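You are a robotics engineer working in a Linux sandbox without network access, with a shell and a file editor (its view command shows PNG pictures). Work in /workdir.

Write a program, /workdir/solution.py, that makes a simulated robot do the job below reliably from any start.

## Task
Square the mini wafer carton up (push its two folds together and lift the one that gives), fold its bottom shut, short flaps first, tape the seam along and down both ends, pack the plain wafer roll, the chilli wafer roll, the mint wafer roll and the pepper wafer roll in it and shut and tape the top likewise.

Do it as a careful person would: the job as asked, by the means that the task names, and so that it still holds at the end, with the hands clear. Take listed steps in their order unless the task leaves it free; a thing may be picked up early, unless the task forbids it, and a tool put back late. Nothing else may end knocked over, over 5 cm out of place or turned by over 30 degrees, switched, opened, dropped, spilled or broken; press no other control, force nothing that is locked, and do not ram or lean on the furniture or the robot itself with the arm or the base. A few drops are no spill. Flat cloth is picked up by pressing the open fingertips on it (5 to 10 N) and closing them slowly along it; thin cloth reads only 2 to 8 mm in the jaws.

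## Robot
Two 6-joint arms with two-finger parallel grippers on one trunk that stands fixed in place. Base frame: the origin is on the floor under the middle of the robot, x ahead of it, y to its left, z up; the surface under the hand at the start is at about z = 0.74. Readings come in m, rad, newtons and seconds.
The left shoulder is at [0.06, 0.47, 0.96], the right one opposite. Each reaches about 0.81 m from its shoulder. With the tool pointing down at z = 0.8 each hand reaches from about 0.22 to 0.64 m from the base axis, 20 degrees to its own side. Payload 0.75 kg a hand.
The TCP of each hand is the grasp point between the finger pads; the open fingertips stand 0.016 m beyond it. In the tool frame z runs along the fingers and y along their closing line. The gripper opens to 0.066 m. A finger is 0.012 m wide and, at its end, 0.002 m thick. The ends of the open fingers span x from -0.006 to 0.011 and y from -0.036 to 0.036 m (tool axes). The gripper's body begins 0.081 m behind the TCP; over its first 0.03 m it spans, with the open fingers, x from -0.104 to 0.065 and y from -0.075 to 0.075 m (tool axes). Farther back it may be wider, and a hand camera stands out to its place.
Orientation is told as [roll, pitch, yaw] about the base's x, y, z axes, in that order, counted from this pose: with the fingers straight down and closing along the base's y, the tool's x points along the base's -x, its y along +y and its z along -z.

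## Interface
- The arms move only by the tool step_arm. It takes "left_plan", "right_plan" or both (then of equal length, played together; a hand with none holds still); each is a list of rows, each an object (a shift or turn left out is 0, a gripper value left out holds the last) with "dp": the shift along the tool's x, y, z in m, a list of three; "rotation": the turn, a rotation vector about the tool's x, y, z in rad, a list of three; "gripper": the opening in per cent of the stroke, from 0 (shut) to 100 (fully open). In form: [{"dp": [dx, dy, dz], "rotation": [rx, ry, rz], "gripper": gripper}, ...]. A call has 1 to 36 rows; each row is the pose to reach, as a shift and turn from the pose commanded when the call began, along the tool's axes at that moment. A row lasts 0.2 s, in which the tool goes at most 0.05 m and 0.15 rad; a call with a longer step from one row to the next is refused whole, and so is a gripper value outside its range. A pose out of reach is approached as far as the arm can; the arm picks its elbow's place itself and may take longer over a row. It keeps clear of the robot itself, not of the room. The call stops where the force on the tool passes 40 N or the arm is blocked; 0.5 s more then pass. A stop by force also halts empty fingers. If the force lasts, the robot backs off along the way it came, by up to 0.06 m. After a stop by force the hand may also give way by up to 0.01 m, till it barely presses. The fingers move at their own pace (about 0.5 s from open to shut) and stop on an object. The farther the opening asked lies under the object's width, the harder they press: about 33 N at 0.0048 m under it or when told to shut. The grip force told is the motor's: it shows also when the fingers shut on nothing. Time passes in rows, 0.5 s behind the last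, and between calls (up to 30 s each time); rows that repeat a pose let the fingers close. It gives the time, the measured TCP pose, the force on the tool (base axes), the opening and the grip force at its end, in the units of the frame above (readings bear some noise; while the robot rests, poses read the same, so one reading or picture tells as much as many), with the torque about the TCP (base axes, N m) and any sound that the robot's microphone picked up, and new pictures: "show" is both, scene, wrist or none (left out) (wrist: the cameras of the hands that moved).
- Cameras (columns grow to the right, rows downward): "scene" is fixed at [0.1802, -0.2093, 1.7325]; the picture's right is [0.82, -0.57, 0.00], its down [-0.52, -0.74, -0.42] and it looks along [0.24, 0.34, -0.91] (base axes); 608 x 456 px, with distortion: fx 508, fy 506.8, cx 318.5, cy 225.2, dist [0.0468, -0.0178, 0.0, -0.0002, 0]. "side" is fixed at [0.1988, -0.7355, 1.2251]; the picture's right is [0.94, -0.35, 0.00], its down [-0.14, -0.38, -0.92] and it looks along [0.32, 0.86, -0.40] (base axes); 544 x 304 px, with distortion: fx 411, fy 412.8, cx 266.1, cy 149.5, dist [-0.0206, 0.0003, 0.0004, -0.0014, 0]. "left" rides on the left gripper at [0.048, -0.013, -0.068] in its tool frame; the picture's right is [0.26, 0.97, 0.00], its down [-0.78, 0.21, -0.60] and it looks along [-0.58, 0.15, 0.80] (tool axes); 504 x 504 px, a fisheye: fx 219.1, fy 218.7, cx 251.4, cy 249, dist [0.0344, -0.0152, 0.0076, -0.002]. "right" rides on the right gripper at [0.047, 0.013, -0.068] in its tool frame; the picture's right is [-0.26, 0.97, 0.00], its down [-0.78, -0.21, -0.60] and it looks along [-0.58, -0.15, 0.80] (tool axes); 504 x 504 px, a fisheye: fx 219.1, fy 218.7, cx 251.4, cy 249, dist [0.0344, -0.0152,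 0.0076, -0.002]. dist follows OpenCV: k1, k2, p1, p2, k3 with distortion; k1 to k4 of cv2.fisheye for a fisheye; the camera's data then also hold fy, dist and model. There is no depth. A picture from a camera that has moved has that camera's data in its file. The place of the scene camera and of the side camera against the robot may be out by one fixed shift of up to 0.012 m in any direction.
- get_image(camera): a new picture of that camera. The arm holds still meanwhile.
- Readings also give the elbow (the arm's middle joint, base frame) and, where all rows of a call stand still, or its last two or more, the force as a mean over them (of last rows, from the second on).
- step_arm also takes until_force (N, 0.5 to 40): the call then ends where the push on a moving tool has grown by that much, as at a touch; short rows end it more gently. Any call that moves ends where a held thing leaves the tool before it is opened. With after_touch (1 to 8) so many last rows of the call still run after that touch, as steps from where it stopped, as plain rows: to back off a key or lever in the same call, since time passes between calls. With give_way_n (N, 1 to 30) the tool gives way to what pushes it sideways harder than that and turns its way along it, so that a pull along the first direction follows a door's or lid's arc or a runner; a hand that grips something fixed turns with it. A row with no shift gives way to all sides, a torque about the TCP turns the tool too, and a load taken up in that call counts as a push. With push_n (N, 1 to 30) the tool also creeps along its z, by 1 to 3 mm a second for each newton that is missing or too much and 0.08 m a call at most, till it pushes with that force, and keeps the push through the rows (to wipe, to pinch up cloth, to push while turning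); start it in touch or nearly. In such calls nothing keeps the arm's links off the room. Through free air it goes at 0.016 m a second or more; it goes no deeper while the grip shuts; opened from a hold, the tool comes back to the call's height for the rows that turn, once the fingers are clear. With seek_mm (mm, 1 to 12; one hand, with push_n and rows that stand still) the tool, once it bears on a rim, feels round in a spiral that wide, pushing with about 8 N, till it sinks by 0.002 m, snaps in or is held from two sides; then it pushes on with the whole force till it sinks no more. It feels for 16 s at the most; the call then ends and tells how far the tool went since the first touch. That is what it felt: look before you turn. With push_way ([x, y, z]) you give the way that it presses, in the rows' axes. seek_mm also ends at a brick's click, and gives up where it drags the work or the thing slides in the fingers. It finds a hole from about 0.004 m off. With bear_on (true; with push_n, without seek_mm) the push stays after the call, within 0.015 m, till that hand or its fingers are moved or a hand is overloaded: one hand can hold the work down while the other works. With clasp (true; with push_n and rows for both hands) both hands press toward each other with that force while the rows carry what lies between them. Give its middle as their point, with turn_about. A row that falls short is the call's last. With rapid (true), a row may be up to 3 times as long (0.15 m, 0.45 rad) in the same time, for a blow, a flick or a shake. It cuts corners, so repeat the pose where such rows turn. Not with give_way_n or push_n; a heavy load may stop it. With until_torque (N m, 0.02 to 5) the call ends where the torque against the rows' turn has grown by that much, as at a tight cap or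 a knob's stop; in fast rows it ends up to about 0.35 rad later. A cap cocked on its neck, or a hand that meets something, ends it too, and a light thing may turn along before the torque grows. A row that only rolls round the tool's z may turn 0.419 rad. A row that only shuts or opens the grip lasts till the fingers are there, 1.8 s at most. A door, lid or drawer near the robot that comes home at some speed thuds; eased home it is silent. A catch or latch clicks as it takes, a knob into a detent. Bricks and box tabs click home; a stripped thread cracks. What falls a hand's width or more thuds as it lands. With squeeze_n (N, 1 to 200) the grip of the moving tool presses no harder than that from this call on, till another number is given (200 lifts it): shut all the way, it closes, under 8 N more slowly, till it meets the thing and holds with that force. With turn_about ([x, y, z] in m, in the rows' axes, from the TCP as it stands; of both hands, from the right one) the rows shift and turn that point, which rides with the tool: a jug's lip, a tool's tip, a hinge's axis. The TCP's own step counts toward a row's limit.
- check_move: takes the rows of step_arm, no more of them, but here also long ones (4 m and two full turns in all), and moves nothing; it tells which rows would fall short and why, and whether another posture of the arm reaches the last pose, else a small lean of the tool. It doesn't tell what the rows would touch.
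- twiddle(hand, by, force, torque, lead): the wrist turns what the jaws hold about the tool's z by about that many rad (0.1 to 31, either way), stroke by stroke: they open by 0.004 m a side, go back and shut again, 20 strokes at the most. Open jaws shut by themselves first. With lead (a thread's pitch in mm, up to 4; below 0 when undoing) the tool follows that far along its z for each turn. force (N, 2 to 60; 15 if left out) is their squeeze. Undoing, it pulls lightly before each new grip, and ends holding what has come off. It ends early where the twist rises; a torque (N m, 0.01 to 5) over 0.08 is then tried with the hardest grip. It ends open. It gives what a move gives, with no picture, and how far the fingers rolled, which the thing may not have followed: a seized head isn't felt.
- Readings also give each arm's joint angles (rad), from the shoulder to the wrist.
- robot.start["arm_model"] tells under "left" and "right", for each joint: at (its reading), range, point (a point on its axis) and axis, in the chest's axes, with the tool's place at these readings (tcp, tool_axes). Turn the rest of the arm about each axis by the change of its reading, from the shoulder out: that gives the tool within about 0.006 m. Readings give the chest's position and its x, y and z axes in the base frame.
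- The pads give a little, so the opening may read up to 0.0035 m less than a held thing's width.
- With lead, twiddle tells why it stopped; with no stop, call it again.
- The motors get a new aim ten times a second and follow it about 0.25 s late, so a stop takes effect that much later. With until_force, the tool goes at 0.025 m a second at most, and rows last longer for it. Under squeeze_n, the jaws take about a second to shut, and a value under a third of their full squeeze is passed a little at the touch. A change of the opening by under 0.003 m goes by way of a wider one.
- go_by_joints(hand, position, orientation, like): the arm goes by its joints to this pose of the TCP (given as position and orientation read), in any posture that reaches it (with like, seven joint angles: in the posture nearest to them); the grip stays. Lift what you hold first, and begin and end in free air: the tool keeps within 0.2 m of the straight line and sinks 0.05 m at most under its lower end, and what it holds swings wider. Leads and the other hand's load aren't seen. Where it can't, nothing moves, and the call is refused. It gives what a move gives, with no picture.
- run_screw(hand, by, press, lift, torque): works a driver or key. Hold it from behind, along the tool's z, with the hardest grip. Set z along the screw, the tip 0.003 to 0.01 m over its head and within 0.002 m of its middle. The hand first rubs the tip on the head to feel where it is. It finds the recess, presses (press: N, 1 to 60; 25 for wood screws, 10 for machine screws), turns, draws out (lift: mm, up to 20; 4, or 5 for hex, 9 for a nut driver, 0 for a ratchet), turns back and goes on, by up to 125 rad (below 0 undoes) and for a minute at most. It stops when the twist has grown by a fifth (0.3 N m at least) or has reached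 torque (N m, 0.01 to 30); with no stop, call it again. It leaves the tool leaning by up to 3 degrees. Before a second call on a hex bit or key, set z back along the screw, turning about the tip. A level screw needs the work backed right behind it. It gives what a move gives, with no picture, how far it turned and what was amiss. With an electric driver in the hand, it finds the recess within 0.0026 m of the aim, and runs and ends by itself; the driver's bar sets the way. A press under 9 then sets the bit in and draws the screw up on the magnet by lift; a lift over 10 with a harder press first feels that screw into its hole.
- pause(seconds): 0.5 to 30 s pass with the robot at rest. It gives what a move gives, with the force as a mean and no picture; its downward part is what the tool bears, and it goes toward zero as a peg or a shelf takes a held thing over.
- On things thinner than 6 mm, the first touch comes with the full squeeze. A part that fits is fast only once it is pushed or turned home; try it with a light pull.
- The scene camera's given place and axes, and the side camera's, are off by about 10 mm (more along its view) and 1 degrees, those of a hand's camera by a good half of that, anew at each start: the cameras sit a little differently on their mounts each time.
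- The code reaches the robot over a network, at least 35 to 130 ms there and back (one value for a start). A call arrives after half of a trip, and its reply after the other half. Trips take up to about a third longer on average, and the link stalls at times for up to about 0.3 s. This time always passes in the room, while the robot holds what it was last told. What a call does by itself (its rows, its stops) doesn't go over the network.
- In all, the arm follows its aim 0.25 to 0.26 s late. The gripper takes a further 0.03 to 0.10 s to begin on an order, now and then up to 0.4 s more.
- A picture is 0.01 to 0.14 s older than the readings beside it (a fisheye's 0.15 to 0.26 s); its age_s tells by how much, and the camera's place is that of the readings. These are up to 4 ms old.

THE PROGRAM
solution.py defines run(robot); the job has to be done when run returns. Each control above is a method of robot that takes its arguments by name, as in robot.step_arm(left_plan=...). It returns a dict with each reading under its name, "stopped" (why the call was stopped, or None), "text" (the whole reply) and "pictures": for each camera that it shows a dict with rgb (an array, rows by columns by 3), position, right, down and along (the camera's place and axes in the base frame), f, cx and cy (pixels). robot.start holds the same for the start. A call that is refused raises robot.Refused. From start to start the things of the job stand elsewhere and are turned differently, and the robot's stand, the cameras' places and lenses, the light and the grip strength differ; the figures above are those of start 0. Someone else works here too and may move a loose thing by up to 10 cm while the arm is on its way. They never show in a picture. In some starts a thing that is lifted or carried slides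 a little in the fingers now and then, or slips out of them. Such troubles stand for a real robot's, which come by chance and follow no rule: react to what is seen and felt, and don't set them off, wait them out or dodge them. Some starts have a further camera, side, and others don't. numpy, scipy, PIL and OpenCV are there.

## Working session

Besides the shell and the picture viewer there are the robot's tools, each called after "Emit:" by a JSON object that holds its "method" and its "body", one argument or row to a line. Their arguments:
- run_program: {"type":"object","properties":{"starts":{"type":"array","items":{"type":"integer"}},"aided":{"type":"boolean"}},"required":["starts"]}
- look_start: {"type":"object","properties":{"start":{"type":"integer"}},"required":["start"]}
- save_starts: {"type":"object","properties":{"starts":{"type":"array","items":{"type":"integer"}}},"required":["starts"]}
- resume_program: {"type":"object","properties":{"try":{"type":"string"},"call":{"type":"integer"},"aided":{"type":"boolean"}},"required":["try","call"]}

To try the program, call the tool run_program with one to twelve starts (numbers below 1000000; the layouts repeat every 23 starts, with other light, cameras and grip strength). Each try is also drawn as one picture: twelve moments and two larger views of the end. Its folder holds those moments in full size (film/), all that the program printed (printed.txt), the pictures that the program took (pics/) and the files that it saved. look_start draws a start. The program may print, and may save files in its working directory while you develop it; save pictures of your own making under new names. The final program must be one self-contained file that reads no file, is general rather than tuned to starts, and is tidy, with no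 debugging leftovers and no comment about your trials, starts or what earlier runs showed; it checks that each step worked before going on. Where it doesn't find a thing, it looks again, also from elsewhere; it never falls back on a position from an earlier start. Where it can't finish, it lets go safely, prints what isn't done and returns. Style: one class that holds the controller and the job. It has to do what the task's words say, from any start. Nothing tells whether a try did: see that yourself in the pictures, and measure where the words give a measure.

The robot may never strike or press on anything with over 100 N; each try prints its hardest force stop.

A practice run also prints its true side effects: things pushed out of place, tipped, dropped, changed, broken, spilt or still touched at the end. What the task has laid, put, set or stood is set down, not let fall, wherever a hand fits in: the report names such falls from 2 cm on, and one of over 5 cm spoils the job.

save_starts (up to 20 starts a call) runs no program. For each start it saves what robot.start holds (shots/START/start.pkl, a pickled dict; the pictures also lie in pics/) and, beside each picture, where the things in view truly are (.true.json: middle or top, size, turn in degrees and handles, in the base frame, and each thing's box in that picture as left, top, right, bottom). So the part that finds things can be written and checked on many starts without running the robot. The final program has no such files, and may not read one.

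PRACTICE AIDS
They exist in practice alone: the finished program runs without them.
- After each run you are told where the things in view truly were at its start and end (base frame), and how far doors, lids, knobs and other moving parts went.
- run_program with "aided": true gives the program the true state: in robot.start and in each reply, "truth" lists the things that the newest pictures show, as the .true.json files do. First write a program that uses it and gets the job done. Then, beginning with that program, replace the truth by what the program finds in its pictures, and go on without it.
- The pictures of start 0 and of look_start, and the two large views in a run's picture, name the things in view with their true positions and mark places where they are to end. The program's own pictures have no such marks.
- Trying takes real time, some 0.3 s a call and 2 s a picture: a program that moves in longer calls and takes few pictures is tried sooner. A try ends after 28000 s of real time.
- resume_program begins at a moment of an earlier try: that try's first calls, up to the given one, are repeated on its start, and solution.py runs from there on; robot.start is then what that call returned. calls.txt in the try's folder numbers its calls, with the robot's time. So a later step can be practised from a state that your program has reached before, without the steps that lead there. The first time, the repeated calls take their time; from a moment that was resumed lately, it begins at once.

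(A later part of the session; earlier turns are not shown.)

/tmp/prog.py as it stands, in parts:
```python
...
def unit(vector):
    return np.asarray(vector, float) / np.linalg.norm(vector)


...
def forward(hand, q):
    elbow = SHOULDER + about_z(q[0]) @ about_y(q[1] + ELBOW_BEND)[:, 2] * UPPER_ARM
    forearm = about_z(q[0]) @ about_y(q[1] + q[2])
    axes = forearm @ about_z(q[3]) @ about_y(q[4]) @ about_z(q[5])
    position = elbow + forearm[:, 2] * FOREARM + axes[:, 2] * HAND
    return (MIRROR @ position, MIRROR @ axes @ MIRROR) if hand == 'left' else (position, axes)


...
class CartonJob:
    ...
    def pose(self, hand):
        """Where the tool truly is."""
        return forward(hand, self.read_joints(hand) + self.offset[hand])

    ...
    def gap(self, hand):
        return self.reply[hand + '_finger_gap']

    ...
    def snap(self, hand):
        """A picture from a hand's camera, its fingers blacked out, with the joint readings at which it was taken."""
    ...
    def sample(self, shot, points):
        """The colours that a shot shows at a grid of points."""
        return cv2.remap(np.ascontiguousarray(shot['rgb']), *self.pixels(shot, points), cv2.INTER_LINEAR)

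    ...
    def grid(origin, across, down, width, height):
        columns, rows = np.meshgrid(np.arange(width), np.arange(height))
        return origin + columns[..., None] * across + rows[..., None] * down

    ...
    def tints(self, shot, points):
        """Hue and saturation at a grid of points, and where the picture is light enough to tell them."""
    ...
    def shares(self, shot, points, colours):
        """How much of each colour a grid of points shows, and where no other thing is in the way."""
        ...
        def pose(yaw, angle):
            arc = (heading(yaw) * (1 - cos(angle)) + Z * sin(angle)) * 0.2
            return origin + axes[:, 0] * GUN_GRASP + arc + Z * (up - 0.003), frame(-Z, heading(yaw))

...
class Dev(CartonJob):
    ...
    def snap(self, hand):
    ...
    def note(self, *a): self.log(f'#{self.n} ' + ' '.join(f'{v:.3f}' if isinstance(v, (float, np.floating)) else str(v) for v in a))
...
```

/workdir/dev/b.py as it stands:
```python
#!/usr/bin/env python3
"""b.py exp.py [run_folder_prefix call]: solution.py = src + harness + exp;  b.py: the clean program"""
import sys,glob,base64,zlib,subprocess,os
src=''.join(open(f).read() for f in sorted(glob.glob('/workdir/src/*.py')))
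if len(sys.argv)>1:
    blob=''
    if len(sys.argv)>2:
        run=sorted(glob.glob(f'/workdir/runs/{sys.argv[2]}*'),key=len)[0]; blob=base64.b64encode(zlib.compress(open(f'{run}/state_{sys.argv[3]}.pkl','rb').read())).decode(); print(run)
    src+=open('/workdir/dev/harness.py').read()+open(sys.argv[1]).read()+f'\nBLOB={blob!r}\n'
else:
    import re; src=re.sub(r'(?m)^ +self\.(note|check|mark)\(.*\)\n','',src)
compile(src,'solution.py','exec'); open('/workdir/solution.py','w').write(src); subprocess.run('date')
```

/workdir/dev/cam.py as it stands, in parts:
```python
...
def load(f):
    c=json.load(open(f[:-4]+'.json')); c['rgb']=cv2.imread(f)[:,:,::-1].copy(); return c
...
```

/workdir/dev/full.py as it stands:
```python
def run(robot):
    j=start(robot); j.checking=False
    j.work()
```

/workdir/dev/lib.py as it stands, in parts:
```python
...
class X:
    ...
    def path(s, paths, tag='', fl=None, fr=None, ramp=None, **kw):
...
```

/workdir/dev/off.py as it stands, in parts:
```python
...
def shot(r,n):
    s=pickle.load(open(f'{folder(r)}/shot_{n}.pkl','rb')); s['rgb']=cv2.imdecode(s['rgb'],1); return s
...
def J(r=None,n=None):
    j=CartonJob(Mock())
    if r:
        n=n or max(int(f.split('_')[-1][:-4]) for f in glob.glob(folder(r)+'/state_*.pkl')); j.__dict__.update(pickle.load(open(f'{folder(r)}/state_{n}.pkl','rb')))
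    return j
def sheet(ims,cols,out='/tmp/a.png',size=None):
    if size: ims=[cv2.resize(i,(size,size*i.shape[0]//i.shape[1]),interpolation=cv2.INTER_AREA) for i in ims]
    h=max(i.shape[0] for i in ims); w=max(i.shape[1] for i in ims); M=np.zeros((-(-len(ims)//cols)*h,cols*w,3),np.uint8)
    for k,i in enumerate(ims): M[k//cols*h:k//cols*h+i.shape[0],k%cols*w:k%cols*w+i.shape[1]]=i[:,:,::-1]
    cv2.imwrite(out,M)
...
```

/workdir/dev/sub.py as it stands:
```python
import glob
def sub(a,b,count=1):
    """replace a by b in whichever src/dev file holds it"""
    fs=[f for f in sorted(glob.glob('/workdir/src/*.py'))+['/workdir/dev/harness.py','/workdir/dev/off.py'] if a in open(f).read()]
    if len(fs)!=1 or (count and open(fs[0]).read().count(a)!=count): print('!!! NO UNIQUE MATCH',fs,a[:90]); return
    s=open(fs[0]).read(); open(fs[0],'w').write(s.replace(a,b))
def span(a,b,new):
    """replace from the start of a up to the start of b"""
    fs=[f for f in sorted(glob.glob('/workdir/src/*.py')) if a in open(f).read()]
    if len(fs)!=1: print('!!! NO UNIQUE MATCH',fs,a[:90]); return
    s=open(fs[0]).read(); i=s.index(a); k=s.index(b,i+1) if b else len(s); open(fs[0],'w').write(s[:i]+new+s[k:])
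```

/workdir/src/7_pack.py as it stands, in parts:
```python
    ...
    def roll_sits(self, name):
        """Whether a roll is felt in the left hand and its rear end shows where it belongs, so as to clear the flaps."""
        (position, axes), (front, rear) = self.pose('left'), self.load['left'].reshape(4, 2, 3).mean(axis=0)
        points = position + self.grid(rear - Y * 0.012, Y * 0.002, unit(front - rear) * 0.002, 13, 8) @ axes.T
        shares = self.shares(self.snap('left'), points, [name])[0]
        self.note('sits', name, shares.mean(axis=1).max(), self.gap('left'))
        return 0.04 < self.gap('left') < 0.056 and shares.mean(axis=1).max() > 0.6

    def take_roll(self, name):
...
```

View /tmp/a.png

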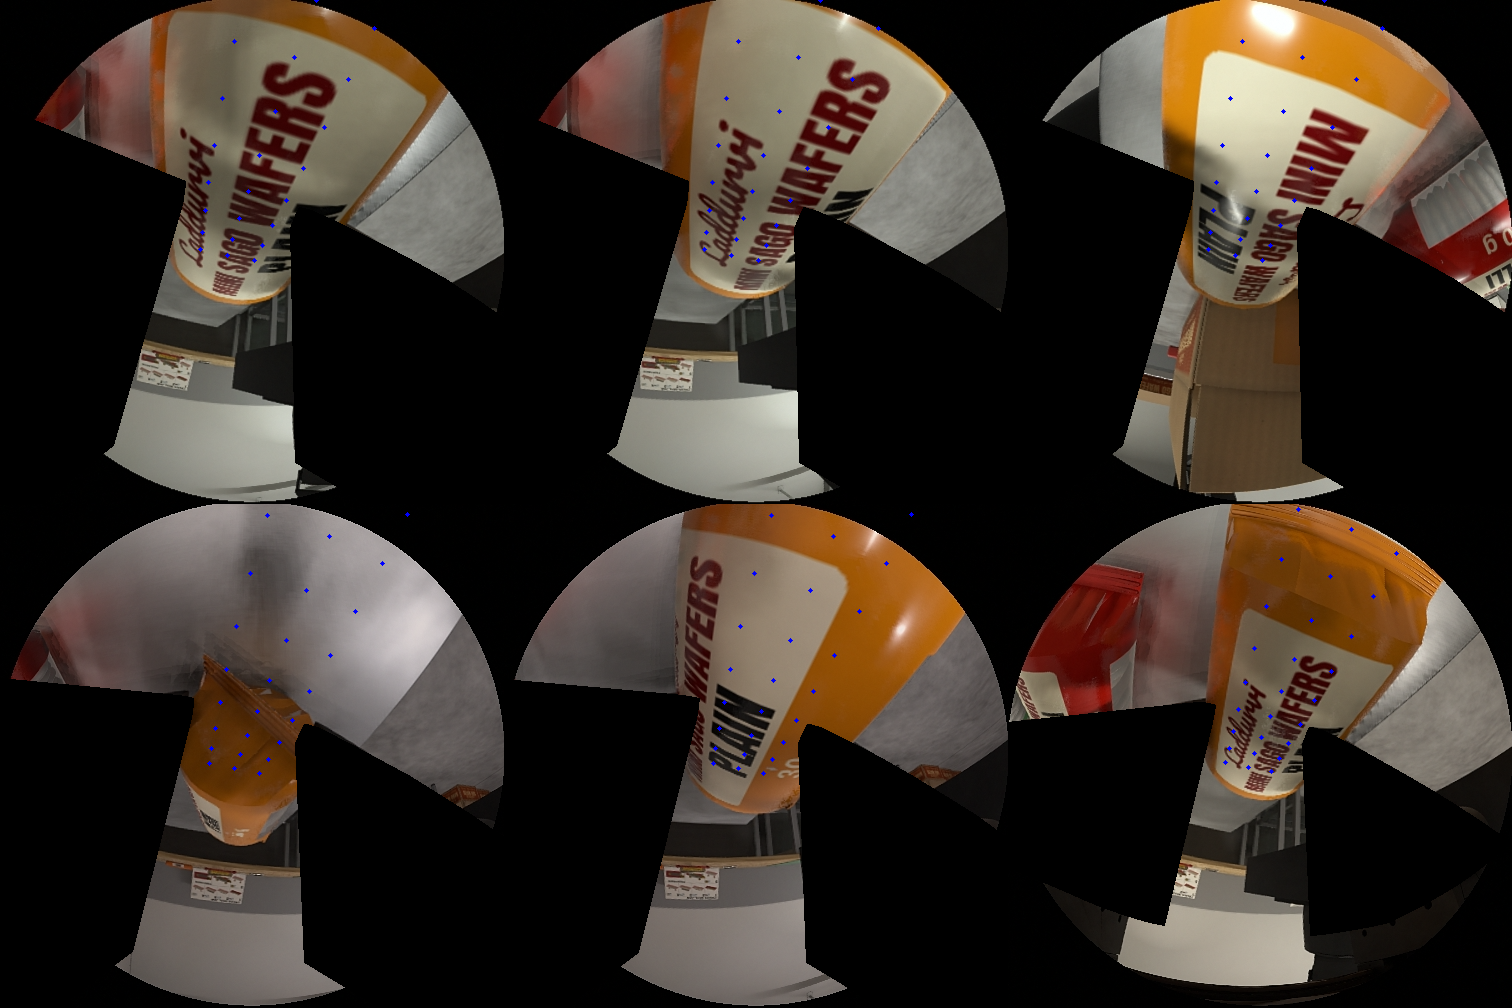

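```bash
cd /workdir; cat > /tmp/e.py <<'EOF'
exec(open('/workdir/dev/off.py').read())
for f in sorted(glob.glob('/workdir/runs/11[24]_start*/notes.txt')):
    r=f.split('/')[-2]; out=[]
    for l in [l.split() for l in open(f) if ' sits ' in l]:
        n=int(l[0][1:]); name=l[2]
        j=J(r,n); s=shot(r,n)
        position,axes=forward('left',s['q']+j.offset['left'])
        front,rear=j.load['left'].reshape(4,2,3).mean(axis=0)
        pts=position+j.grid(rear-Y*0.03,Y*0.001,unit(front-rear)*0.001,61,40)@axes.T
        sh=j.shares(s,pts,[name])[0][...,0]; lit=j.tints(s,pts)[2]
        band=lit*(np.cumsum(lit,axis=0)<=14)
        v=(sh*band).sum()/max(band.sum(),1)
        out.append('%.2f'%v+('*' if float(l[3])<0.6 else ''))
    print(r,' '.join(out))
EOF
python /tmp/e.py
```

```text
112_start115 0.81 0.86 0.79 0.84 0.81 0.86 0.88 0.79 0.90 0.92
112_start29 0.77 0.71 0.87 0.85 0.87 0.86 0.86 0.88
112_start62 0.83 0.90 0.69 0.88 0.86 0.90 0.82 0.93
112_start70 0.86 0.95 0.58 0.65 0.88 0.82 0.85 0.78 0.78
112_start71 0.66 0.83 0.68 0.63 0.79 0.83 0.86 0.92 0.14
112_start72 0.82 0.70 0.82 0.81 0.78 0.81 0.85 0.78
112_start74 0.72 0.79 0.74 0.77 0.84 0.85 0.83 0.83
112_start76 0.73 0.84 0.78 0.83 0.82 0.88 0.93 0.91
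112_start80 0.81 0.81 0.81 0.80 0.82 0.84 0.79 0.82
112_start84 0.70 0.85 0.00* 0.53 0.55 0.85 0.82 0.87 0.86
114_start116 0.71 0.74 0.77 0.77 0.80 0.84 0.83 0.79
114_start117 0.84 0.81 0.70 0.80 0.79 0.83 0.64 0.65
114_start118 0.87 0.91 0.78 0.88 0.86 0.86 0.89 0.90
114_start119 0.82 0.79 0.83 0.83 0.81 0.87 0.75 0.72
114_start120 0.58 0.62 0.62 0.60 0.75 0.81 0.85 0.87
114_start121 0.00* 0.60 0.65 0.71 0.75 0.94 0.96 0.85 0.95
114_start130 0.85 0.92 0.73 0.93 0.93 0.97 0.84 0.92
114_start138 0.59 0.54 0.82 0.58 0.64 0.85 0.77 0.73 0.83 0.83
114_start140 0.26* 0.11* 0.72* 0.74* 0.67*
114_start94 0.83 0.87 0.81 0.85 0.77 0.86 0.00* 0.86 0.86
```

```bash
cd /workdir; cat > /tmp/e.py <<'EOF'
exec(open('/workdir/dev/off.py').read())
ims=[]
for r,n in (('112_start71',342),('112_start71',350),('114_start140',234)):
    j=J(r,n); s=shot(r,n); name='pepper' if '71' in r else 'plain'
    position,axes=forward('left',s['q']+j.offset['left'])
    front,rear=j.load['left'].reshape(4,2,3).mean(axis=0)
    pts=position+j.grid(rear-Y*0.03,Y*0.001,unit(front-rear)*0.001,61,40)@axes.T
    sh=j.shares(s,pts,[name])[0][...,0]; lit=j.tints(s,pts)[2]
    band=lit*(np.cumsum(lit,axis=0)<=14)
    im=s['rgb'].copy()
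    a=np.hstack([j.sample(s,pts),np.dstack([sh*255,band*120,lit*60]).astype(np.uint8)])
    im[-160:,:488]=cv2.resize(a,None,fx=4,fy=4,interpolation=cv2.INTER_NEAREST)
    ims.append(im)
sheet(ims,3)
EOF
python /tmp/e.py
```

```text
(no output)
```

View /tmp/a.png

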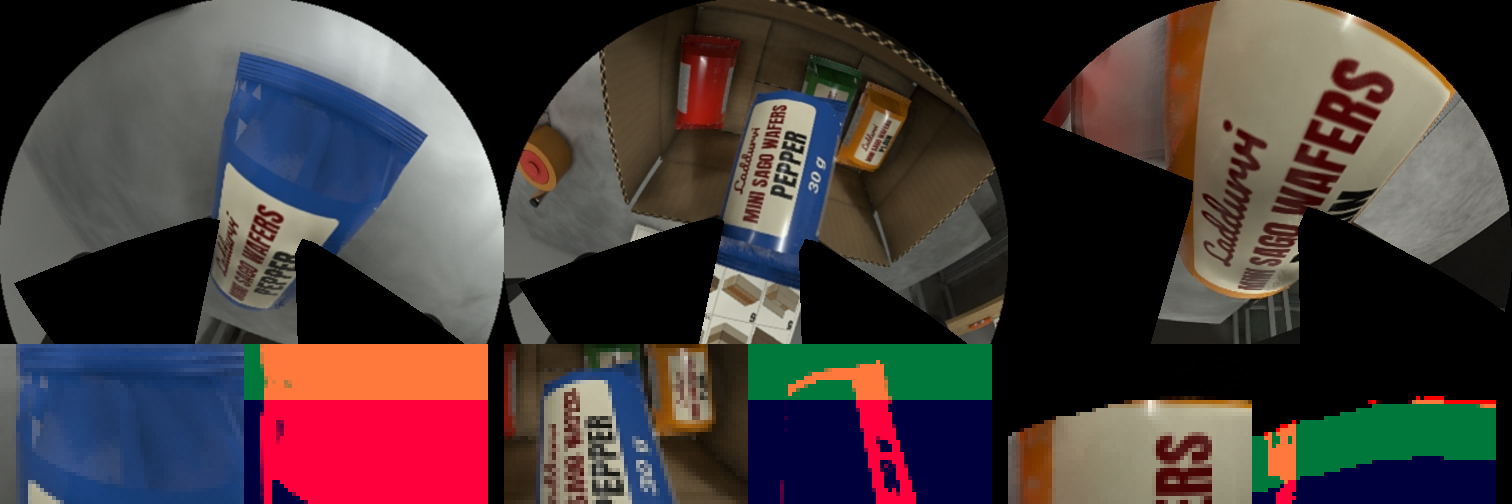

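```bash
cd /workdir; cat > /tmp/e.py <<'EOF'
import sys; sys.path.insert(0,'/workdir/dev')
from sub import *
sub('''        """Whether a roll is felt in the left hand and its rear end shows where it belongs, so as to clear the flaps."""
        (position, axes), (front, rear) = self.pose('left'), self.load['left'].reshape(4, 2, 3).mean(axis=0)
        points = position + self.grid(rear - Y * 0.012, Y * 0.002, unit(front - rear) * 0.002, 13, 8) @ axes.T
        shares = self.shares(self.snap('left'), points, [name])[0]
        self.note('sits', name, shares.mean(axis=1).max(), self.gap('left'))
        return 0.04 < self.gap('left') < 0.056 and shares.mean(axis=1).max() > 0.6
''','''        """Whether a roll is felt in the left hand and shows as far back as it belongs, or as the camera sees; held by
        its end, it would catch on the flaps."""
        (position, axes), (front, rear) = self.pose('left'), self.load['left'].reshape(4, 2, 3).mean(axis=0)
        points = position + self.grid(rear - Y * 0.03, Y * 0.001, unit(front - rear) * 0.001, 61, 40) @ axes.T
        shot = self.snap('left')
        lit = self.tints(shot, points)[2]
        rearmost = lit * (np.cumsum(lit, axis=0) <= 14)
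        share = (self.shares(shot, points, [name])[0][..., 0] * rearmost).sum() / (1 + rearmost.sum())
        self.note('sits', name, share, self.gap('left'))
        return 0.04 < self.gap('left') < 0.056 and share > 0.03
''')
EOF
python /tmp/e.py; python dev/b.py dev/full.py
```

```text
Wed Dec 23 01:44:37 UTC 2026
```

Emit:
{"method": "run_program", "body": {
  "starts": [140,161,162,163,164,165,166,167,170,175,180,184],
  "aided": true
}}

```text
start 140: the program ran to its end; ended at 868 s after 407 calls; force stops 0; side effects: none; picture: runs/115_start140/film.png
truly, at the start (base frame, m): mini wafer carton middle [0.383, 0.056, 0.742], turned -93.0 degrees; plain wafer roll middle [0.294, 0.248, 0.765], turned -81.0 degrees; mini wafer carton inside top [0.348, 0.058, 0.816], turned -93.0 degrees; chilli wafer roll middle [0.374, 0.277, 0.765], turned -94.0 degrees; mint wafer roll middle [0.474, 0.311, 0.765], turned -102.0 degrees; pepper wafer roll middle [0.571, 0.319, 0.765], turned -104.0 degrees; mini wafer carton front bottom flap middle [0.305, 0.06, 0.742], turned to 0.0 degrees (shut 90.0, open 0.0); mini wafer carton left bottom flap middle [0.311, 0.107, 0.748], turned to 0.0 degrees (shut 90.0, open 0.0); mini wafer carton back bottom flap middle [0.299, -0.085, 0.751], turned to 0.0 degrees (shut 90.0, open 0.0); mini wafer carton left wall middle [0.385, 0.104, 0.748], turned to 2.0 degrees (shut 90.0, open 0.0); mini wafer carton back wall middle [0.376, -0.089, 0.751], turned to 178.0 degrees (shut 90.0, open 0.0); mini wafer carton right bottom flap middle [0.3, -0.133, 0.744], turned to -0.0 degrees (shut 90.0, open 0.0); mini wafer carton front top flap middle [0.46, 0.052, 0.742], turned to 0.0 degrees (shut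 90.0, open 0.0); mini wafer carton left top flap middle [0.459, 0.1, 0.748], turned to 0.0 degrees (shut 90.0, open 0.0); mini wafer carton right wall middle [0.374, -0.137, 0.744], turned to 2.0 degrees (shut 90.0, open 0.0); mini wafer carton back top flap middle [0.454, -0.092, 0.751], turned to 0.0 degrees (shut 90.0, open 0.0)
truly, at the end (base frame, m): mini wafer carton middle [0.457, -0.035, 0.782], turned -89.0 degrees; plain wafer roll middle [0.382, 0.054, 0.772], turned -177.0 degrees; mini wafer carton inside top [0.382, -0.037, 0.748], turned -89.0 degrees; chilli wafer roll middle [0.39, -0.132, 0.772], turned -178.0 degrees; mint wafer roll middle [0.381, -0.002, 0.769], turned -178.0 degrees; pepper wafer roll middle [0.386, -0.067, 0.769], turned -178.0 degrees; red tape gun middle [0.441, -0.381, 0.769], turned 6.0 degrees; mini wafer carton right wall middle [0.385, -0.159, 0.782], turned to 89.8 degrees (shut 90.0, open 0.0); mini wafer carton right top flap middle [0.385, -0.122, 0.819], turned to 89.9 degrees (shut 90.0, open 0.0); mini wafer carton right bottom flap middle [0.384, -0.122, 0.745], turned to 89.7 degrees (shut 90.0, open 0.0); mini wafer carton left wall middle [0.379, 0.085, 0.782], turned to 89.8 degrees (shut 90.0, open 0.0); mini wafer carton left top flap middle [0.38, 0.048, 0.819], turned to 89.9 degrees (shut 90.0, open 0.0); mini wafer carton back top flap middle [0.345, -0.038, 0.823], turned to 90.0 degrees (shut 90.0, open 0.0)
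truly, parts that move: mini wafer carton front bottom flap turns from 90 (shut) to 0 (open) degrees: 0 at the start, 0 to 90.3 on the way, 90 at the end; mini wafer carton left bottom flap turns from 90 (shut) to 0 (open) degrees: 0 at the start, 0 to 107.3 on the way, 89.7 at the end; mini wafer carton back bottom flap turns from 90 (shut) to 0 (open) degrees: 0 at the start, 0 to 90.3 on the way, 90 at the end; mini wafer carton left wall turns from 90 (shut) to 0 (open) degrees: 2 at the start, 2 to 135 on the way, 89.8 at the end; mini wafer carton back wall turns from 90 (shut) to 0 (open) degrees: 178 at the start, 45 to 178 on the way, 90.2 at the end; mini wafer carton right bottom flap turns from 90 (shut) to 0 (open) degrees: -0 at the start, -0 to 106.1 on the way, 89.7 at the end; mini wafer carton front top flap turns from 90 (shut) to 0 (open) degrees: 0 at the start, -1.9 to 90.3 on the way, 90.3 at the end; mini wafer carton left top flap turns from 90 (shut) to 0 (open) degrees: 0 at the start, 0 to 107.2 on the way, 89.9 at the end
The carton is packed and taped.

start 161: the program ran to its end; ended at 490 s after 220 calls; force stops 0; side effects: none; picture: runs/115_start161/film.png
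truly, at the start (base frame, m): plain wafer roll middle [0.23, 0.271, 0.765], turned -89.0 degrees; mini wafer carton inside top [0.435, 0.072, 0.816], turned -104.0 degrees; chilli wafer roll middle [0.305, 0.28, 0.765], turned -93.0 degrees; mint wafer roll middle [0.423, 0.352, 0.765], turned -86.0 degrees; pepper wafer roll middle [0.518, 0.318, 0.765], turned -118.0 degrees; mini wafer carton back bottom flap middle [0.358, -0.058, 0.751], turned to 0.0 degrees (shut 90.0, open 0.0); mini wafer carton front bottom flap middle [0.393, 0.083, 0.742], turned to 0.0 degrees (shut 90.0, open 0.0); mini wafer carton right bottom flap middle [0.35, -0.105, 0.744], turned to -0.0 degrees (shut 90.0, open 0.0); mini wafer carton left bottom flap middle [0.409, 0.128, 0.748], turned to 0.0 degrees (shut 90.0, open 0.0); mini wafer carton back wall middle [0.433, -0.077, 0.751], turned to 178.0 degrees (shut 90.0, open 0.0); mini wafer carton right wall middle [0.421, -0.123, 0.744], turned to 2.0 degrees (shut 90.0, open 0.0); mini wafer carton left wall middle [0.48, 0.11, 0.748], turned to 2.0 degrees (shut 90.0, open 0.0); mini wafer carton back top flap middle [0.508, -0.096, 0.751], turned to 0.0 degrees (shut 90.0, open 0.0); mini wafer carton front top flap middle [0.544, 0.044, 0.742], turned to 0.0 degrees (shut 90.0, open 0.0); mini wafer carton right top flap middle [0.492, -0.141, 0.744], turned to -0.0 degrees (shut 90.0, open 0.0); mini wafer carton left top flap middle [0.552, 0.092, 0.748], turned to 0.0 degrees (shut 90.0, open 0.0)
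truly, at the end (base frame, m): mini wafer carton middle [0.381, 0.145, 0.768], turned -99.0 degrees; plain wafer roll middle [0.23, 0.271, 0.765], turned -89.0 degrees; mini wafer carton inside top [0.344, 0.134, 0.84], turned -99.0 degrees; chilli wafer roll middle [0.308, 0.296, 0.765], turned -98.0 degrees; mint wafer roll middle [0.423, 0.352, 0.765], turned -86.0 degrees; pepper wafer roll middle [0.518, 0.318, 0.765], turned -118.0 degrees; red tape gun middle [0.384, -0.326, 0.769], turned 10.0 degrees; mini wafer carton left bottom flap middle [0.315, 0.2, 0.808], turned to 0.1 degrees (shut 90.0, open 0.0); mini wafer carton left wall middle [0.387, 0.189, 0.808], turned to 20.7 degrees (shut 90.0, open 0.0); mini wafer carton left top flap middle [0.46, 0.178, 0.808], turned to 0.1 degrees (shut 90.0, open 0.0); mini wafer carton front bottom flap middle [0.304, 0.156, 0.768], turned to 0.2 degrees (shut 90.0, open 0.0); mini wafer carton front top flap middle [0.457, 0.133, 0.768], turned to 0.1 degrees (shut 90.0, open 0.0)
truly, parts that move: mini wafer carton back bottom flap turns from 90 (shut) to 0 (open) degrees: 0 at the start, 0 to 0 on the way, 0 at the end; mini wafer carton front bottom flap turns from 90 (shut) to 0 (open) degrees: 0 at the start, 0 to 0.2 on the way, 0.2 at the end; mini wafer carton right bottom flap turns from 90 (shut) to 0 (open) degrees: -0 at the start, -0 to -0 on the way, 0 at the end; mini wafer carton left bottom flap turns from 90 (shut) to 0 (open) degrees: 0 at the start, 0 to 0.1 on the way, 0.1 at the end; mini wafer carton back wall turns from 90 (shut) to 0 (open) degrees: 178 at the start, 106.6 to 178 on the way, 159.3 at the end; mini wafer carton right wall turns from 90 (shut) to 0 (open) degrees: 2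 at the start, 2 to 73.4 on the way, 20.7 at the end; mini wafer carton left wall turns from 90 (shut) to 0 (open) degrees: 2 at the start, 2 to 73.4 on the way, 20.7 at the end; mini wafer carton back top flap turns from 90 (shut) to 0 (open) degrees: 0 at the start, 0 to 0 on the way, 0 at the end
Trouble while trying to square the carton up: the carton is not to be made out.
Trouble while trying to square the carton up: the carton is not to be made out.
Trouble while trying to square the carton up: the carton is not to be made out.
Trouble while trying to square the carton up: the carton is not to be made out.
Trouble while trying to square the carton up: the carton is not to be made out.
Trouble while trying to square the carton up: the carton is not to be made out.
Trouble while trying to square the carton up: the carton is not to be made out.
Not done: square the carton up, fold the short bottom flaps, fold the long bottom flaps, tape the bottom, turn the carton over, pack the plain roll, pack the chilli roll, pack the mint roll, pack the pepper roll, fold the short top flaps, fold the long top flaps, tape the top.

start 162: the program ran to its end; ended at 1086 s after 546 calls; force stops 3, the hardest at 42 N; side effects: none; picture: runs/115_start162/film.png
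truly, at the start (base frame, m): mini wafer carton middle [0.432, 0.033, 0.742], turned -88.0 degrees; plain wafer roll middle [0.285, 0.288, 0.765], turned -98.0 degrees; mini wafer carton inside top [0.398, 0.031, 0.816], turned -88.0 degrees; chilli wafer roll middle [0.394, 0.282, 0.765], turned -91.0 degrees; mint wafer roll middle [0.472, 0.322, 0.765], turned -102.0 degrees; pepper wafer roll middle [0.559, 0.294, 0.765], turned -103.0 degrees; mini wafer carton front bottom flap middle [0.355, 0.03, 0.742], turned to 0.0 degrees (shut 90.0, open 0.0); mini wafer carton back bottom flap middle [0.36, -0.115, 0.751], turned to 0.0 degrees (shut 90.0, open 0.0); mini wafer carton left bottom flap middle [0.357, 0.077, 0.748], turned to 0.0 degrees (shut 90.0, open 0.0); mini wafer carton back wall middle [0.438, -0.112, 0.751], turned to 178.0 degrees (shut 90.0, open 0.0); mini wafer carton left wall middle [0.431, 0.08, 0.748], turned to 2.0 degrees (shut 90.0, open 0.0); mini wafer carton right bottom flap middle [0.366, -0.163, 0.744], turned to -0.0 degrees (shut 90.0, open 0.0); mini wafer carton right wall middle [0.44, -0.16, 0.744], turned to 2.0 degrees (shut 90.0, open 0.0); mini wafer carton front top flap middle [0.51, 0.035, 0.742], turned to 0.0 degrees (shut 90.0, open 0.0); mini wafer carton back top flap middle [0.515, -0.109, 0.751], turned to 0.0 degrees (shut 90.0, open 0.0); mini wafer carton left top flap middle [0.504, 0.083, 0.748], turned to 0.0 degrees (shut 90.0, open 0.0)
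truly, at the end (base frame, m): mini wafer carton middle [0.453, -0.035, 0.782], turned -87.0 degrees; plain wafer roll middle [0.375, 0.056, 0.772], turned -177.0 degrees; mini wafer carton inside top [0.379, -0.038, 0.748], turned -87.0 degrees; chilli wafer roll middle [0.379, -0.124, 0.772], turned 172.0 degrees; mint wafer roll middle [0.376, -0.071, 0.769], turned 177.0 degrees; pepper wafer roll middle [0.379, -0.008, 0.769], turned -176.0 degrees; red tape gun middle [0.439, -0.328, 0.769], turned 9.0 degrees; mini wafer carton right wall middle [0.384, -0.16, 0.782], turned to 89.8 degrees (shut 90.0, open 0.0); mini wafer carton right top flap middle [0.383, -0.123, 0.819], turned to 90.0 degrees (shut 90.0, open 0.0); mini wafer carton right bottom flap middle [0.383, -0.123, 0.745], turned to 89.7 degrees (shut 90.0, open 0.0); mini wafer carton left wall middle [0.373, 0.083, 0.782], turned to 89.8 degrees (shut 90.0, open 0.0); mini wafer carton left top flap middle [0.375, 0.046, 0.819], turned to 90.0 degrees (shut 90.0, open 0.0); mini wafer carton back top flap middle [0.341, -0.04, 0.823], turned to 90.0 degrees (shut 90.0, open 0.0)
truly, parts that move: mini wafer carton front bottom flap turns from 90 (shut) to 0 (open) degrees: 0 at the start, 0 to 90.3 on the way, 90 at the end; mini wafer carton back bottom flap turns from 90 (shut) to 0 (open) degrees: 0 at the start, 0 to 90.3 on the way, 90 at the end; mini wafer carton left bottom flap turns from 90 (shut) to 0 (open) degrees: 0 at the start, 0 to 106.9 on the way, 89.7 at the end; mini wafer carton back wall turns from 90 (shut) to 0 (open) degrees: 178 at the start, 45 to 178 on the way, 90.2 at the end; mini wafer carton left wall turns from 90 (shut) to 0 (open) degrees: 2 at the start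, 2 to 135 on the way, 89.8 at the end; mini wafer carton right bottom flap turns from 90 (shut) to 0 (open) degrees: -0 at the start, -0 to 106.7 on the way, 89.7 at the end; mini wafer carton right wall turns from 90 (shut) to 0 (open) degrees: 2 at the start, 2 to 135 on the way, 89.8 at the end; mini wafer carton front top flap turns from 90 (shut) to 0 (open) degrees: 0 at the start, -2.1 to 90.3 on the way, 90.3 at the end
#114 square_up |l 412,271,788 e=0,0,0 F=0,0,6 g=0/0 |r 344,-108,807 e=0,0,0 F=0,-0,0 g=19/0  STOP stopped in row 4 (left hand): the force on the tool passed its limit a
Trouble while trying to square the carton up: stopped in row 4 (left hand): the force on the tool passed its limit at 40 N (the readings are from after the stop); the commanded pose is now the measured one.
#129 square_up |l 397,267,790 e=0,0,0 F=-0,-0,6 g=0/0 |r 347,-112,810 e=0,0,0 F=0,-0,0 g=19/0  STOP stopped in row 5 (left hand): the force on the tool passed its limit a
Trouble while trying to square the carton up: stopped in row 5 (left hand): the force on the tool passed its limit at 42 N (the readings are from after the stop); the commanded pose is now the measured one.
#144 square_up |l 399,269,791 e=0,0,0 F=-0,1,5 g=3/0 |r 347,-120,785 e=0,0,0 F=0,-0,-1 g=19/0  STOP stopped in row 5 (left hand): the force on the tool passed its limit a
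Trouble while trying to square the carton up: stopped in row 5 (left hand): the force on the tool passed its limit at 41 N (the readings are from after the stop); the commanded pose is now the measured one.
#214 shut_flaps |r 409,-132,911 e=0,0,0 F=1,1,6 g=39/0  STOP stopped in row 15 (right hand): the held thing left the tool; the comm
Trouble while trying to fold the long bottom flaps: stopped in row 15 (right hand): the held thing left the tool; the commanded pose is now the measured one.
The carton is packed and taped.

start 163: the program ran to its end; ended at 973 s after 468 calls; force stops 0; side effects: none; picture: runs/115_start163/film.png
truly, at the start (base frame, m): mini wafer carton middle [0.383, 0.056, 0.742], turned -93.0 degrees; plain wafer roll middle [0.294, 0.248, 0.765], turned -81.0 degrees; mini wafer carton inside top [0.348, 0.058, 0.816], turned -93.0 degrees; chilli wafer roll middle [0.374, 0.277, 0.765], turned -94.0 degrees; mint wafer roll middle [0.474, 0.311, 0.765], turned -102.0 degrees; pepper wafer roll middle [0.571, 0.319, 0.765], turned -104.0 degrees; mini wafer carton back wall middle [0.376, -0.089, 0.751], turned to 178.0 degrees (shut 90.0, open 0.0); mini wafer carton front bottom flap middle [0.305, 0.06, 0.742], turned to 0.0 degrees (shut 90.0, open 0.0); mini wafer carton back bottom flap middle [0.299, -0.085, 0.751], turned to 0.0 degrees (shut 90.0, open 0.0); mini wafer carton left wall middle [0.385, 0.104, 0.748], turned to 2.0 degrees (shut 90.0, open 0.0); mini wafer carton left bottom flap middle [0.311, 0.107, 0.748], turned to 0.0 degrees (shut 90.0, open 0.0); mini wafer carton front top flap middle [0.46, 0.052, 0.742], turned to 0.0 degrees (shut 90.0, open 0.0); mini wafer carton back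 top flap middle [0.454, -0.092, 0.751], turned to 0.0 degrees (shut 90.0, open 0.0); mini wafer carton right wall middle [0.374, -0.137, 0.744], turned to 2.0 degrees (shut 90.0, open 0.0); mini wafer carton left top flap middle [0.459, 0.1, 0.748], turned to 0.0 degrees (shut 90.0, open 0.0); mini wafer carton right bottom flap middle [0.3, -0.133, 0.744], turned to -0.0 degrees (shut 90.0, open 0.0)
truly, at the end (base frame, m): mini wafer carton middle [0.459, -0.035, 0.782], turned -88.0 degrees; plain wafer roll middle [0.379, 0.055, 0.772], turned -175.0 degrees; mini wafer carton inside top [0.385, -0.037, 0.748], turned -88.0 degrees; chilli wafer roll middle [0.391, -0.131, 0.772], turned -178.0 degrees; mint wafer roll middle [0.369, -0.011, 0.769], turned -169.0 degrees; pepper wafer roll middle [0.383, -0.07, 0.769], turned 6.0 degrees; red tape gun middle [0.448, -0.379, 0.769], turned 5.0 degrees; mini wafer carton right wall middle [0.388, -0.159, 0.782], turned to 89.8 degrees (shut 90.0, open 0.0); mini wafer carton right top flap middle [0.387, -0.122, 0.819], turned to 89.9 degrees (shut 90.0, open 0.0); mini wafer carton right bottom flap middle [0.387, -0.122, 0.745], turned to 89.7 degrees (shut 90.0, open 0.0); mini wafer carton left wall middle [0.381, 0.085, 0.782], turned to 89.8 degrees (shut 90.0, open 0.0); mini wafer carton back top flap middle [0.347, -0.038, 0.823], turned to 90.0 degrees (shut 90.0, open 0.0); mini wafer carton left top flap middle [0.382, 0.048, 0.819], turned to 89.9 degrees (shut 90.0, open 0.0)
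truly, parts that move: mini wafer carton back wall turns from 90 (shut) to 0 (open) degrees: 178 at the start, 45 to 178 on the way, 90.2 at the end; mini wafer carton front bottom flap turns from 90 (shut) to 0 (open) degrees: 0 at the start, -0.6 to 90.3 on the way, 90 at the end; mini wafer carton back bottom flap turns from 90 (shut) to 0 (open) degrees: 0 at the start, -0.9 to 90.3 on the way, 90 at the end; mini wafer carton left wall turns from 90 (shut) to 0 (open) degrees: 2 at the start, 2 to 135 on the way, 89.8 at the end; mini wafer carton left bottom flap turns from 90 (shut) to 0 (open) degrees: 0 at the start, 0 to 107.4 on the way, 89.7 at the end; mini wafer carton front top flap turns from 90 (shut) to 0 (open) degrees: 0 at the start, -1.5 to 90.3 on the way, 90.3 at the end; mini wafer carton back top flap turns from 90 (shut) to 0 (open) degrees: 0 at the start, -2.1 to 90.3 on the way, 90 at the end; mini wafer carton right wall turns from 90 (shut) to 0 (open) degrees: 2 at the start, 2 to 135 on the way, 89.8 at the end
Trouble while trying to pack the mint roll: the mint roll is not well between the fingers.
#312 take_roll |l 557,296,938 e=0,0,0 F=3,-1,2 g=19/0  STOP stopped in row 10 (left hand): the held thing left the tool; the comma
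Trouble while trying to pack the pepper roll: stopped in row 10 (left hand): the held thing left the tool; the commanded pose is now the measured one.
The carton is packed and taped.

start 164: the program ran to its end; ended at 1672 s after 1016 calls; force stops 0; side effects: none; picture: runs/115_start164/film.png
truly, at the start (base frame, m): mini wafer carton middle [0.481, 0.055, 0.742], turned -95.0 degrees; plain wafer roll middle [0.289, 0.295, 0.765], turned -76.0 degrees; mini wafer carton inside top [0.447, 0.059, 0.816], turned -95.0 degrees; chilli wafer roll middle [0.374, 0.261, 0.765], turned -87.0 degrees; mint wafer roll middle [0.463, 0.295, 0.765], turned -96.0 degrees; pepper wafer roll middle [0.549, 0.288, 0.765], turned -95.0 degrees; mini wafer carton back bottom flap middle [0.391, -0.082, 0.751], turned to 0.0 degrees (shut 90.0, open 0.0); mini wafer carton front bottom flap middle [0.404, 0.062, 0.742], turned to 0.0 degrees (shut 90.0, open 0.0); mini wafer carton right bottom flap middle [0.391, -0.13, 0.744], turned to -0.0 degrees (shut 90.0, open 0.0); mini wafer carton left bottom flap middle [0.412, 0.109, 0.748], turned to 0.0 degrees (shut 90.0, open 0.0); mini wafer carton back wall middle [0.468, -0.089, 0.751], turned to 178.0 degrees (shut 90.0, open 0.0); mini wafer carton right wall middle [0.464, -0.136, 0.744], turned to 2.0 degrees (shut 90.0, open 0.0); mini wafer carton left wall middle [0.485, 0.103, 0.748], turned to 2.0 degrees (shut 90.0, open 0.0); mini wafer carton back top flap middle [0.545, -0.096, 0.751], turned to 0.0 degrees (shut 90.0, open 0.0); mini wafer carton front top flap middle [0.558, 0.049, 0.742], turned to 0.0 degrees (shut 90.0, open 0.0); mini wafer carton right top flap middle [0.537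, -0.143, 0.744], turned to -0.0 degrees (shut 90.0, open 0.0)
truly, at the end (base frame, m): mini wafer carton middle [0.398, 0.101, 0.782], turned -27.0 degrees; plain wafer roll middle [0.284, 0.084, 0.772], turned -116.0 degrees; mini wafer carton inside top [0.364, 0.035, 0.748], turned -27.0 degrees; chilli wafer roll middle [0.448, -0.002, 0.772], turned -120.0 degrees; mint wafer roll middle [0.398, 0.019, 0.769], turned -116.0 degrees; pepper wafer roll middle [0.342, 0.052, 0.769], turned -116.0 degrees; red tape gun middle [0.384, -0.321, 0.789], turned -8.0 degrees; mini wafer carton front top flap middle [0.385, 0.075, 0.846], turned to 52.2 degrees (shut 90.0, open 0.0); mini wafer carton left top flap middle [0.29, 0.074, 0.821], turned to 87.8 degrees (shut 90.0, open 0.0); mini wafer carton left wall middle [0.257, 0.091, 0.782], turned to 88.9 degrees (shut 90.0, open 0.0)
truly, parts that move: mini wafer carton back bottom flap turns from 90 (shut) to 0 (open) degrees: 0 at the start, 0 to 90.3 on the way, 90 at the end; mini wafer carton front bottom flap turns from 90 (shut) to 0 (open) degrees: 0 at the start, 0 to 90.3 on the way, 90 at the end; mini wafer carton right bottom flap turns from 90 (shut) to 0 (open) degrees: -0 at the start, -0 to 105.5 on the way, 89.7 at the end; mini wafer carton left bottom flap turns from 90 (shut) to 0 (open) degrees: 0 at the start, 0 to 107 on the way, 89.7 at the end; mini wafer carton back wall turns from 90 (shut) to 0 (open) degrees: 178 at the start, 45 to 178 on the way, 91.1 at the end; mini wafer carton right wall turns from 90 (shut) to 0 (open) degrees: 2 at the start, 2 to 135 on the way, 88.9 at the end; mini wafer carton left wall turns from 90 (shut) to 0 (open) degrees: 2 at the start, 2 to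 135 on the way, 88.9 at the end; mini wafer carton back top flap turns from 90 (shut) to 0 (open) degrees: 0 at the start, -2.3 to 90.3 on the way, 52.2 at the end
#220 travel |l 359,206,935 e=0,0,0 F=3,-3,-0 g=33/0 heard: thud STOP stopped in row 9 (left hand): the held thing left the tool; the comman
Trouble while trying to pack the plain roll: stopped in row 9 (left hand): the held thing left the tool; the commanded pose is now the measured one.
#373 take_gun |r 471,-412,989 e=0,0,0 F=-0,-0,-2 g=0/21  STOP stopped in row 6 (right hand): the held thing left the tool; the comma
Trouble while trying to tape the top: stopped in row 6 (right hand): the held thing left the tool; the commanded pose is now the measured one.
Trouble while trying to tape the top: the tape gun is nowhere to be seen.
Trouble while trying to tape the top: the tape gun is nowhere to be seen.
Trouble while trying to tape the top: the tape gun is nowhere to be seen.
Trouble while trying to tape the top: the tape gun is nowhere to be seen.
Trouble while trying to tape the top: the tape gun is nowhere to be seen.
Trouble while trying to tape the top: the tape gun is nowhere to be seen.
Trouble while trying to tape the top: the tape gun is nowhere to be seen.
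Trouble while trying to tape the top: the tape gun is nowhere to be seen.
Trouble while trying to tape the top: the tape gun is nowhere to be seen.
Trouble while trying to tape the top: the tape gun is nowhere to be seen.
Trouble while trying to tape the top: the tape gun is nowhere to be seen.
Trouble while trying to tape the top: the tape gun is nowhere to be seen.
Trouble while trying to tape the top: the tape gun is nowhere to be seen.
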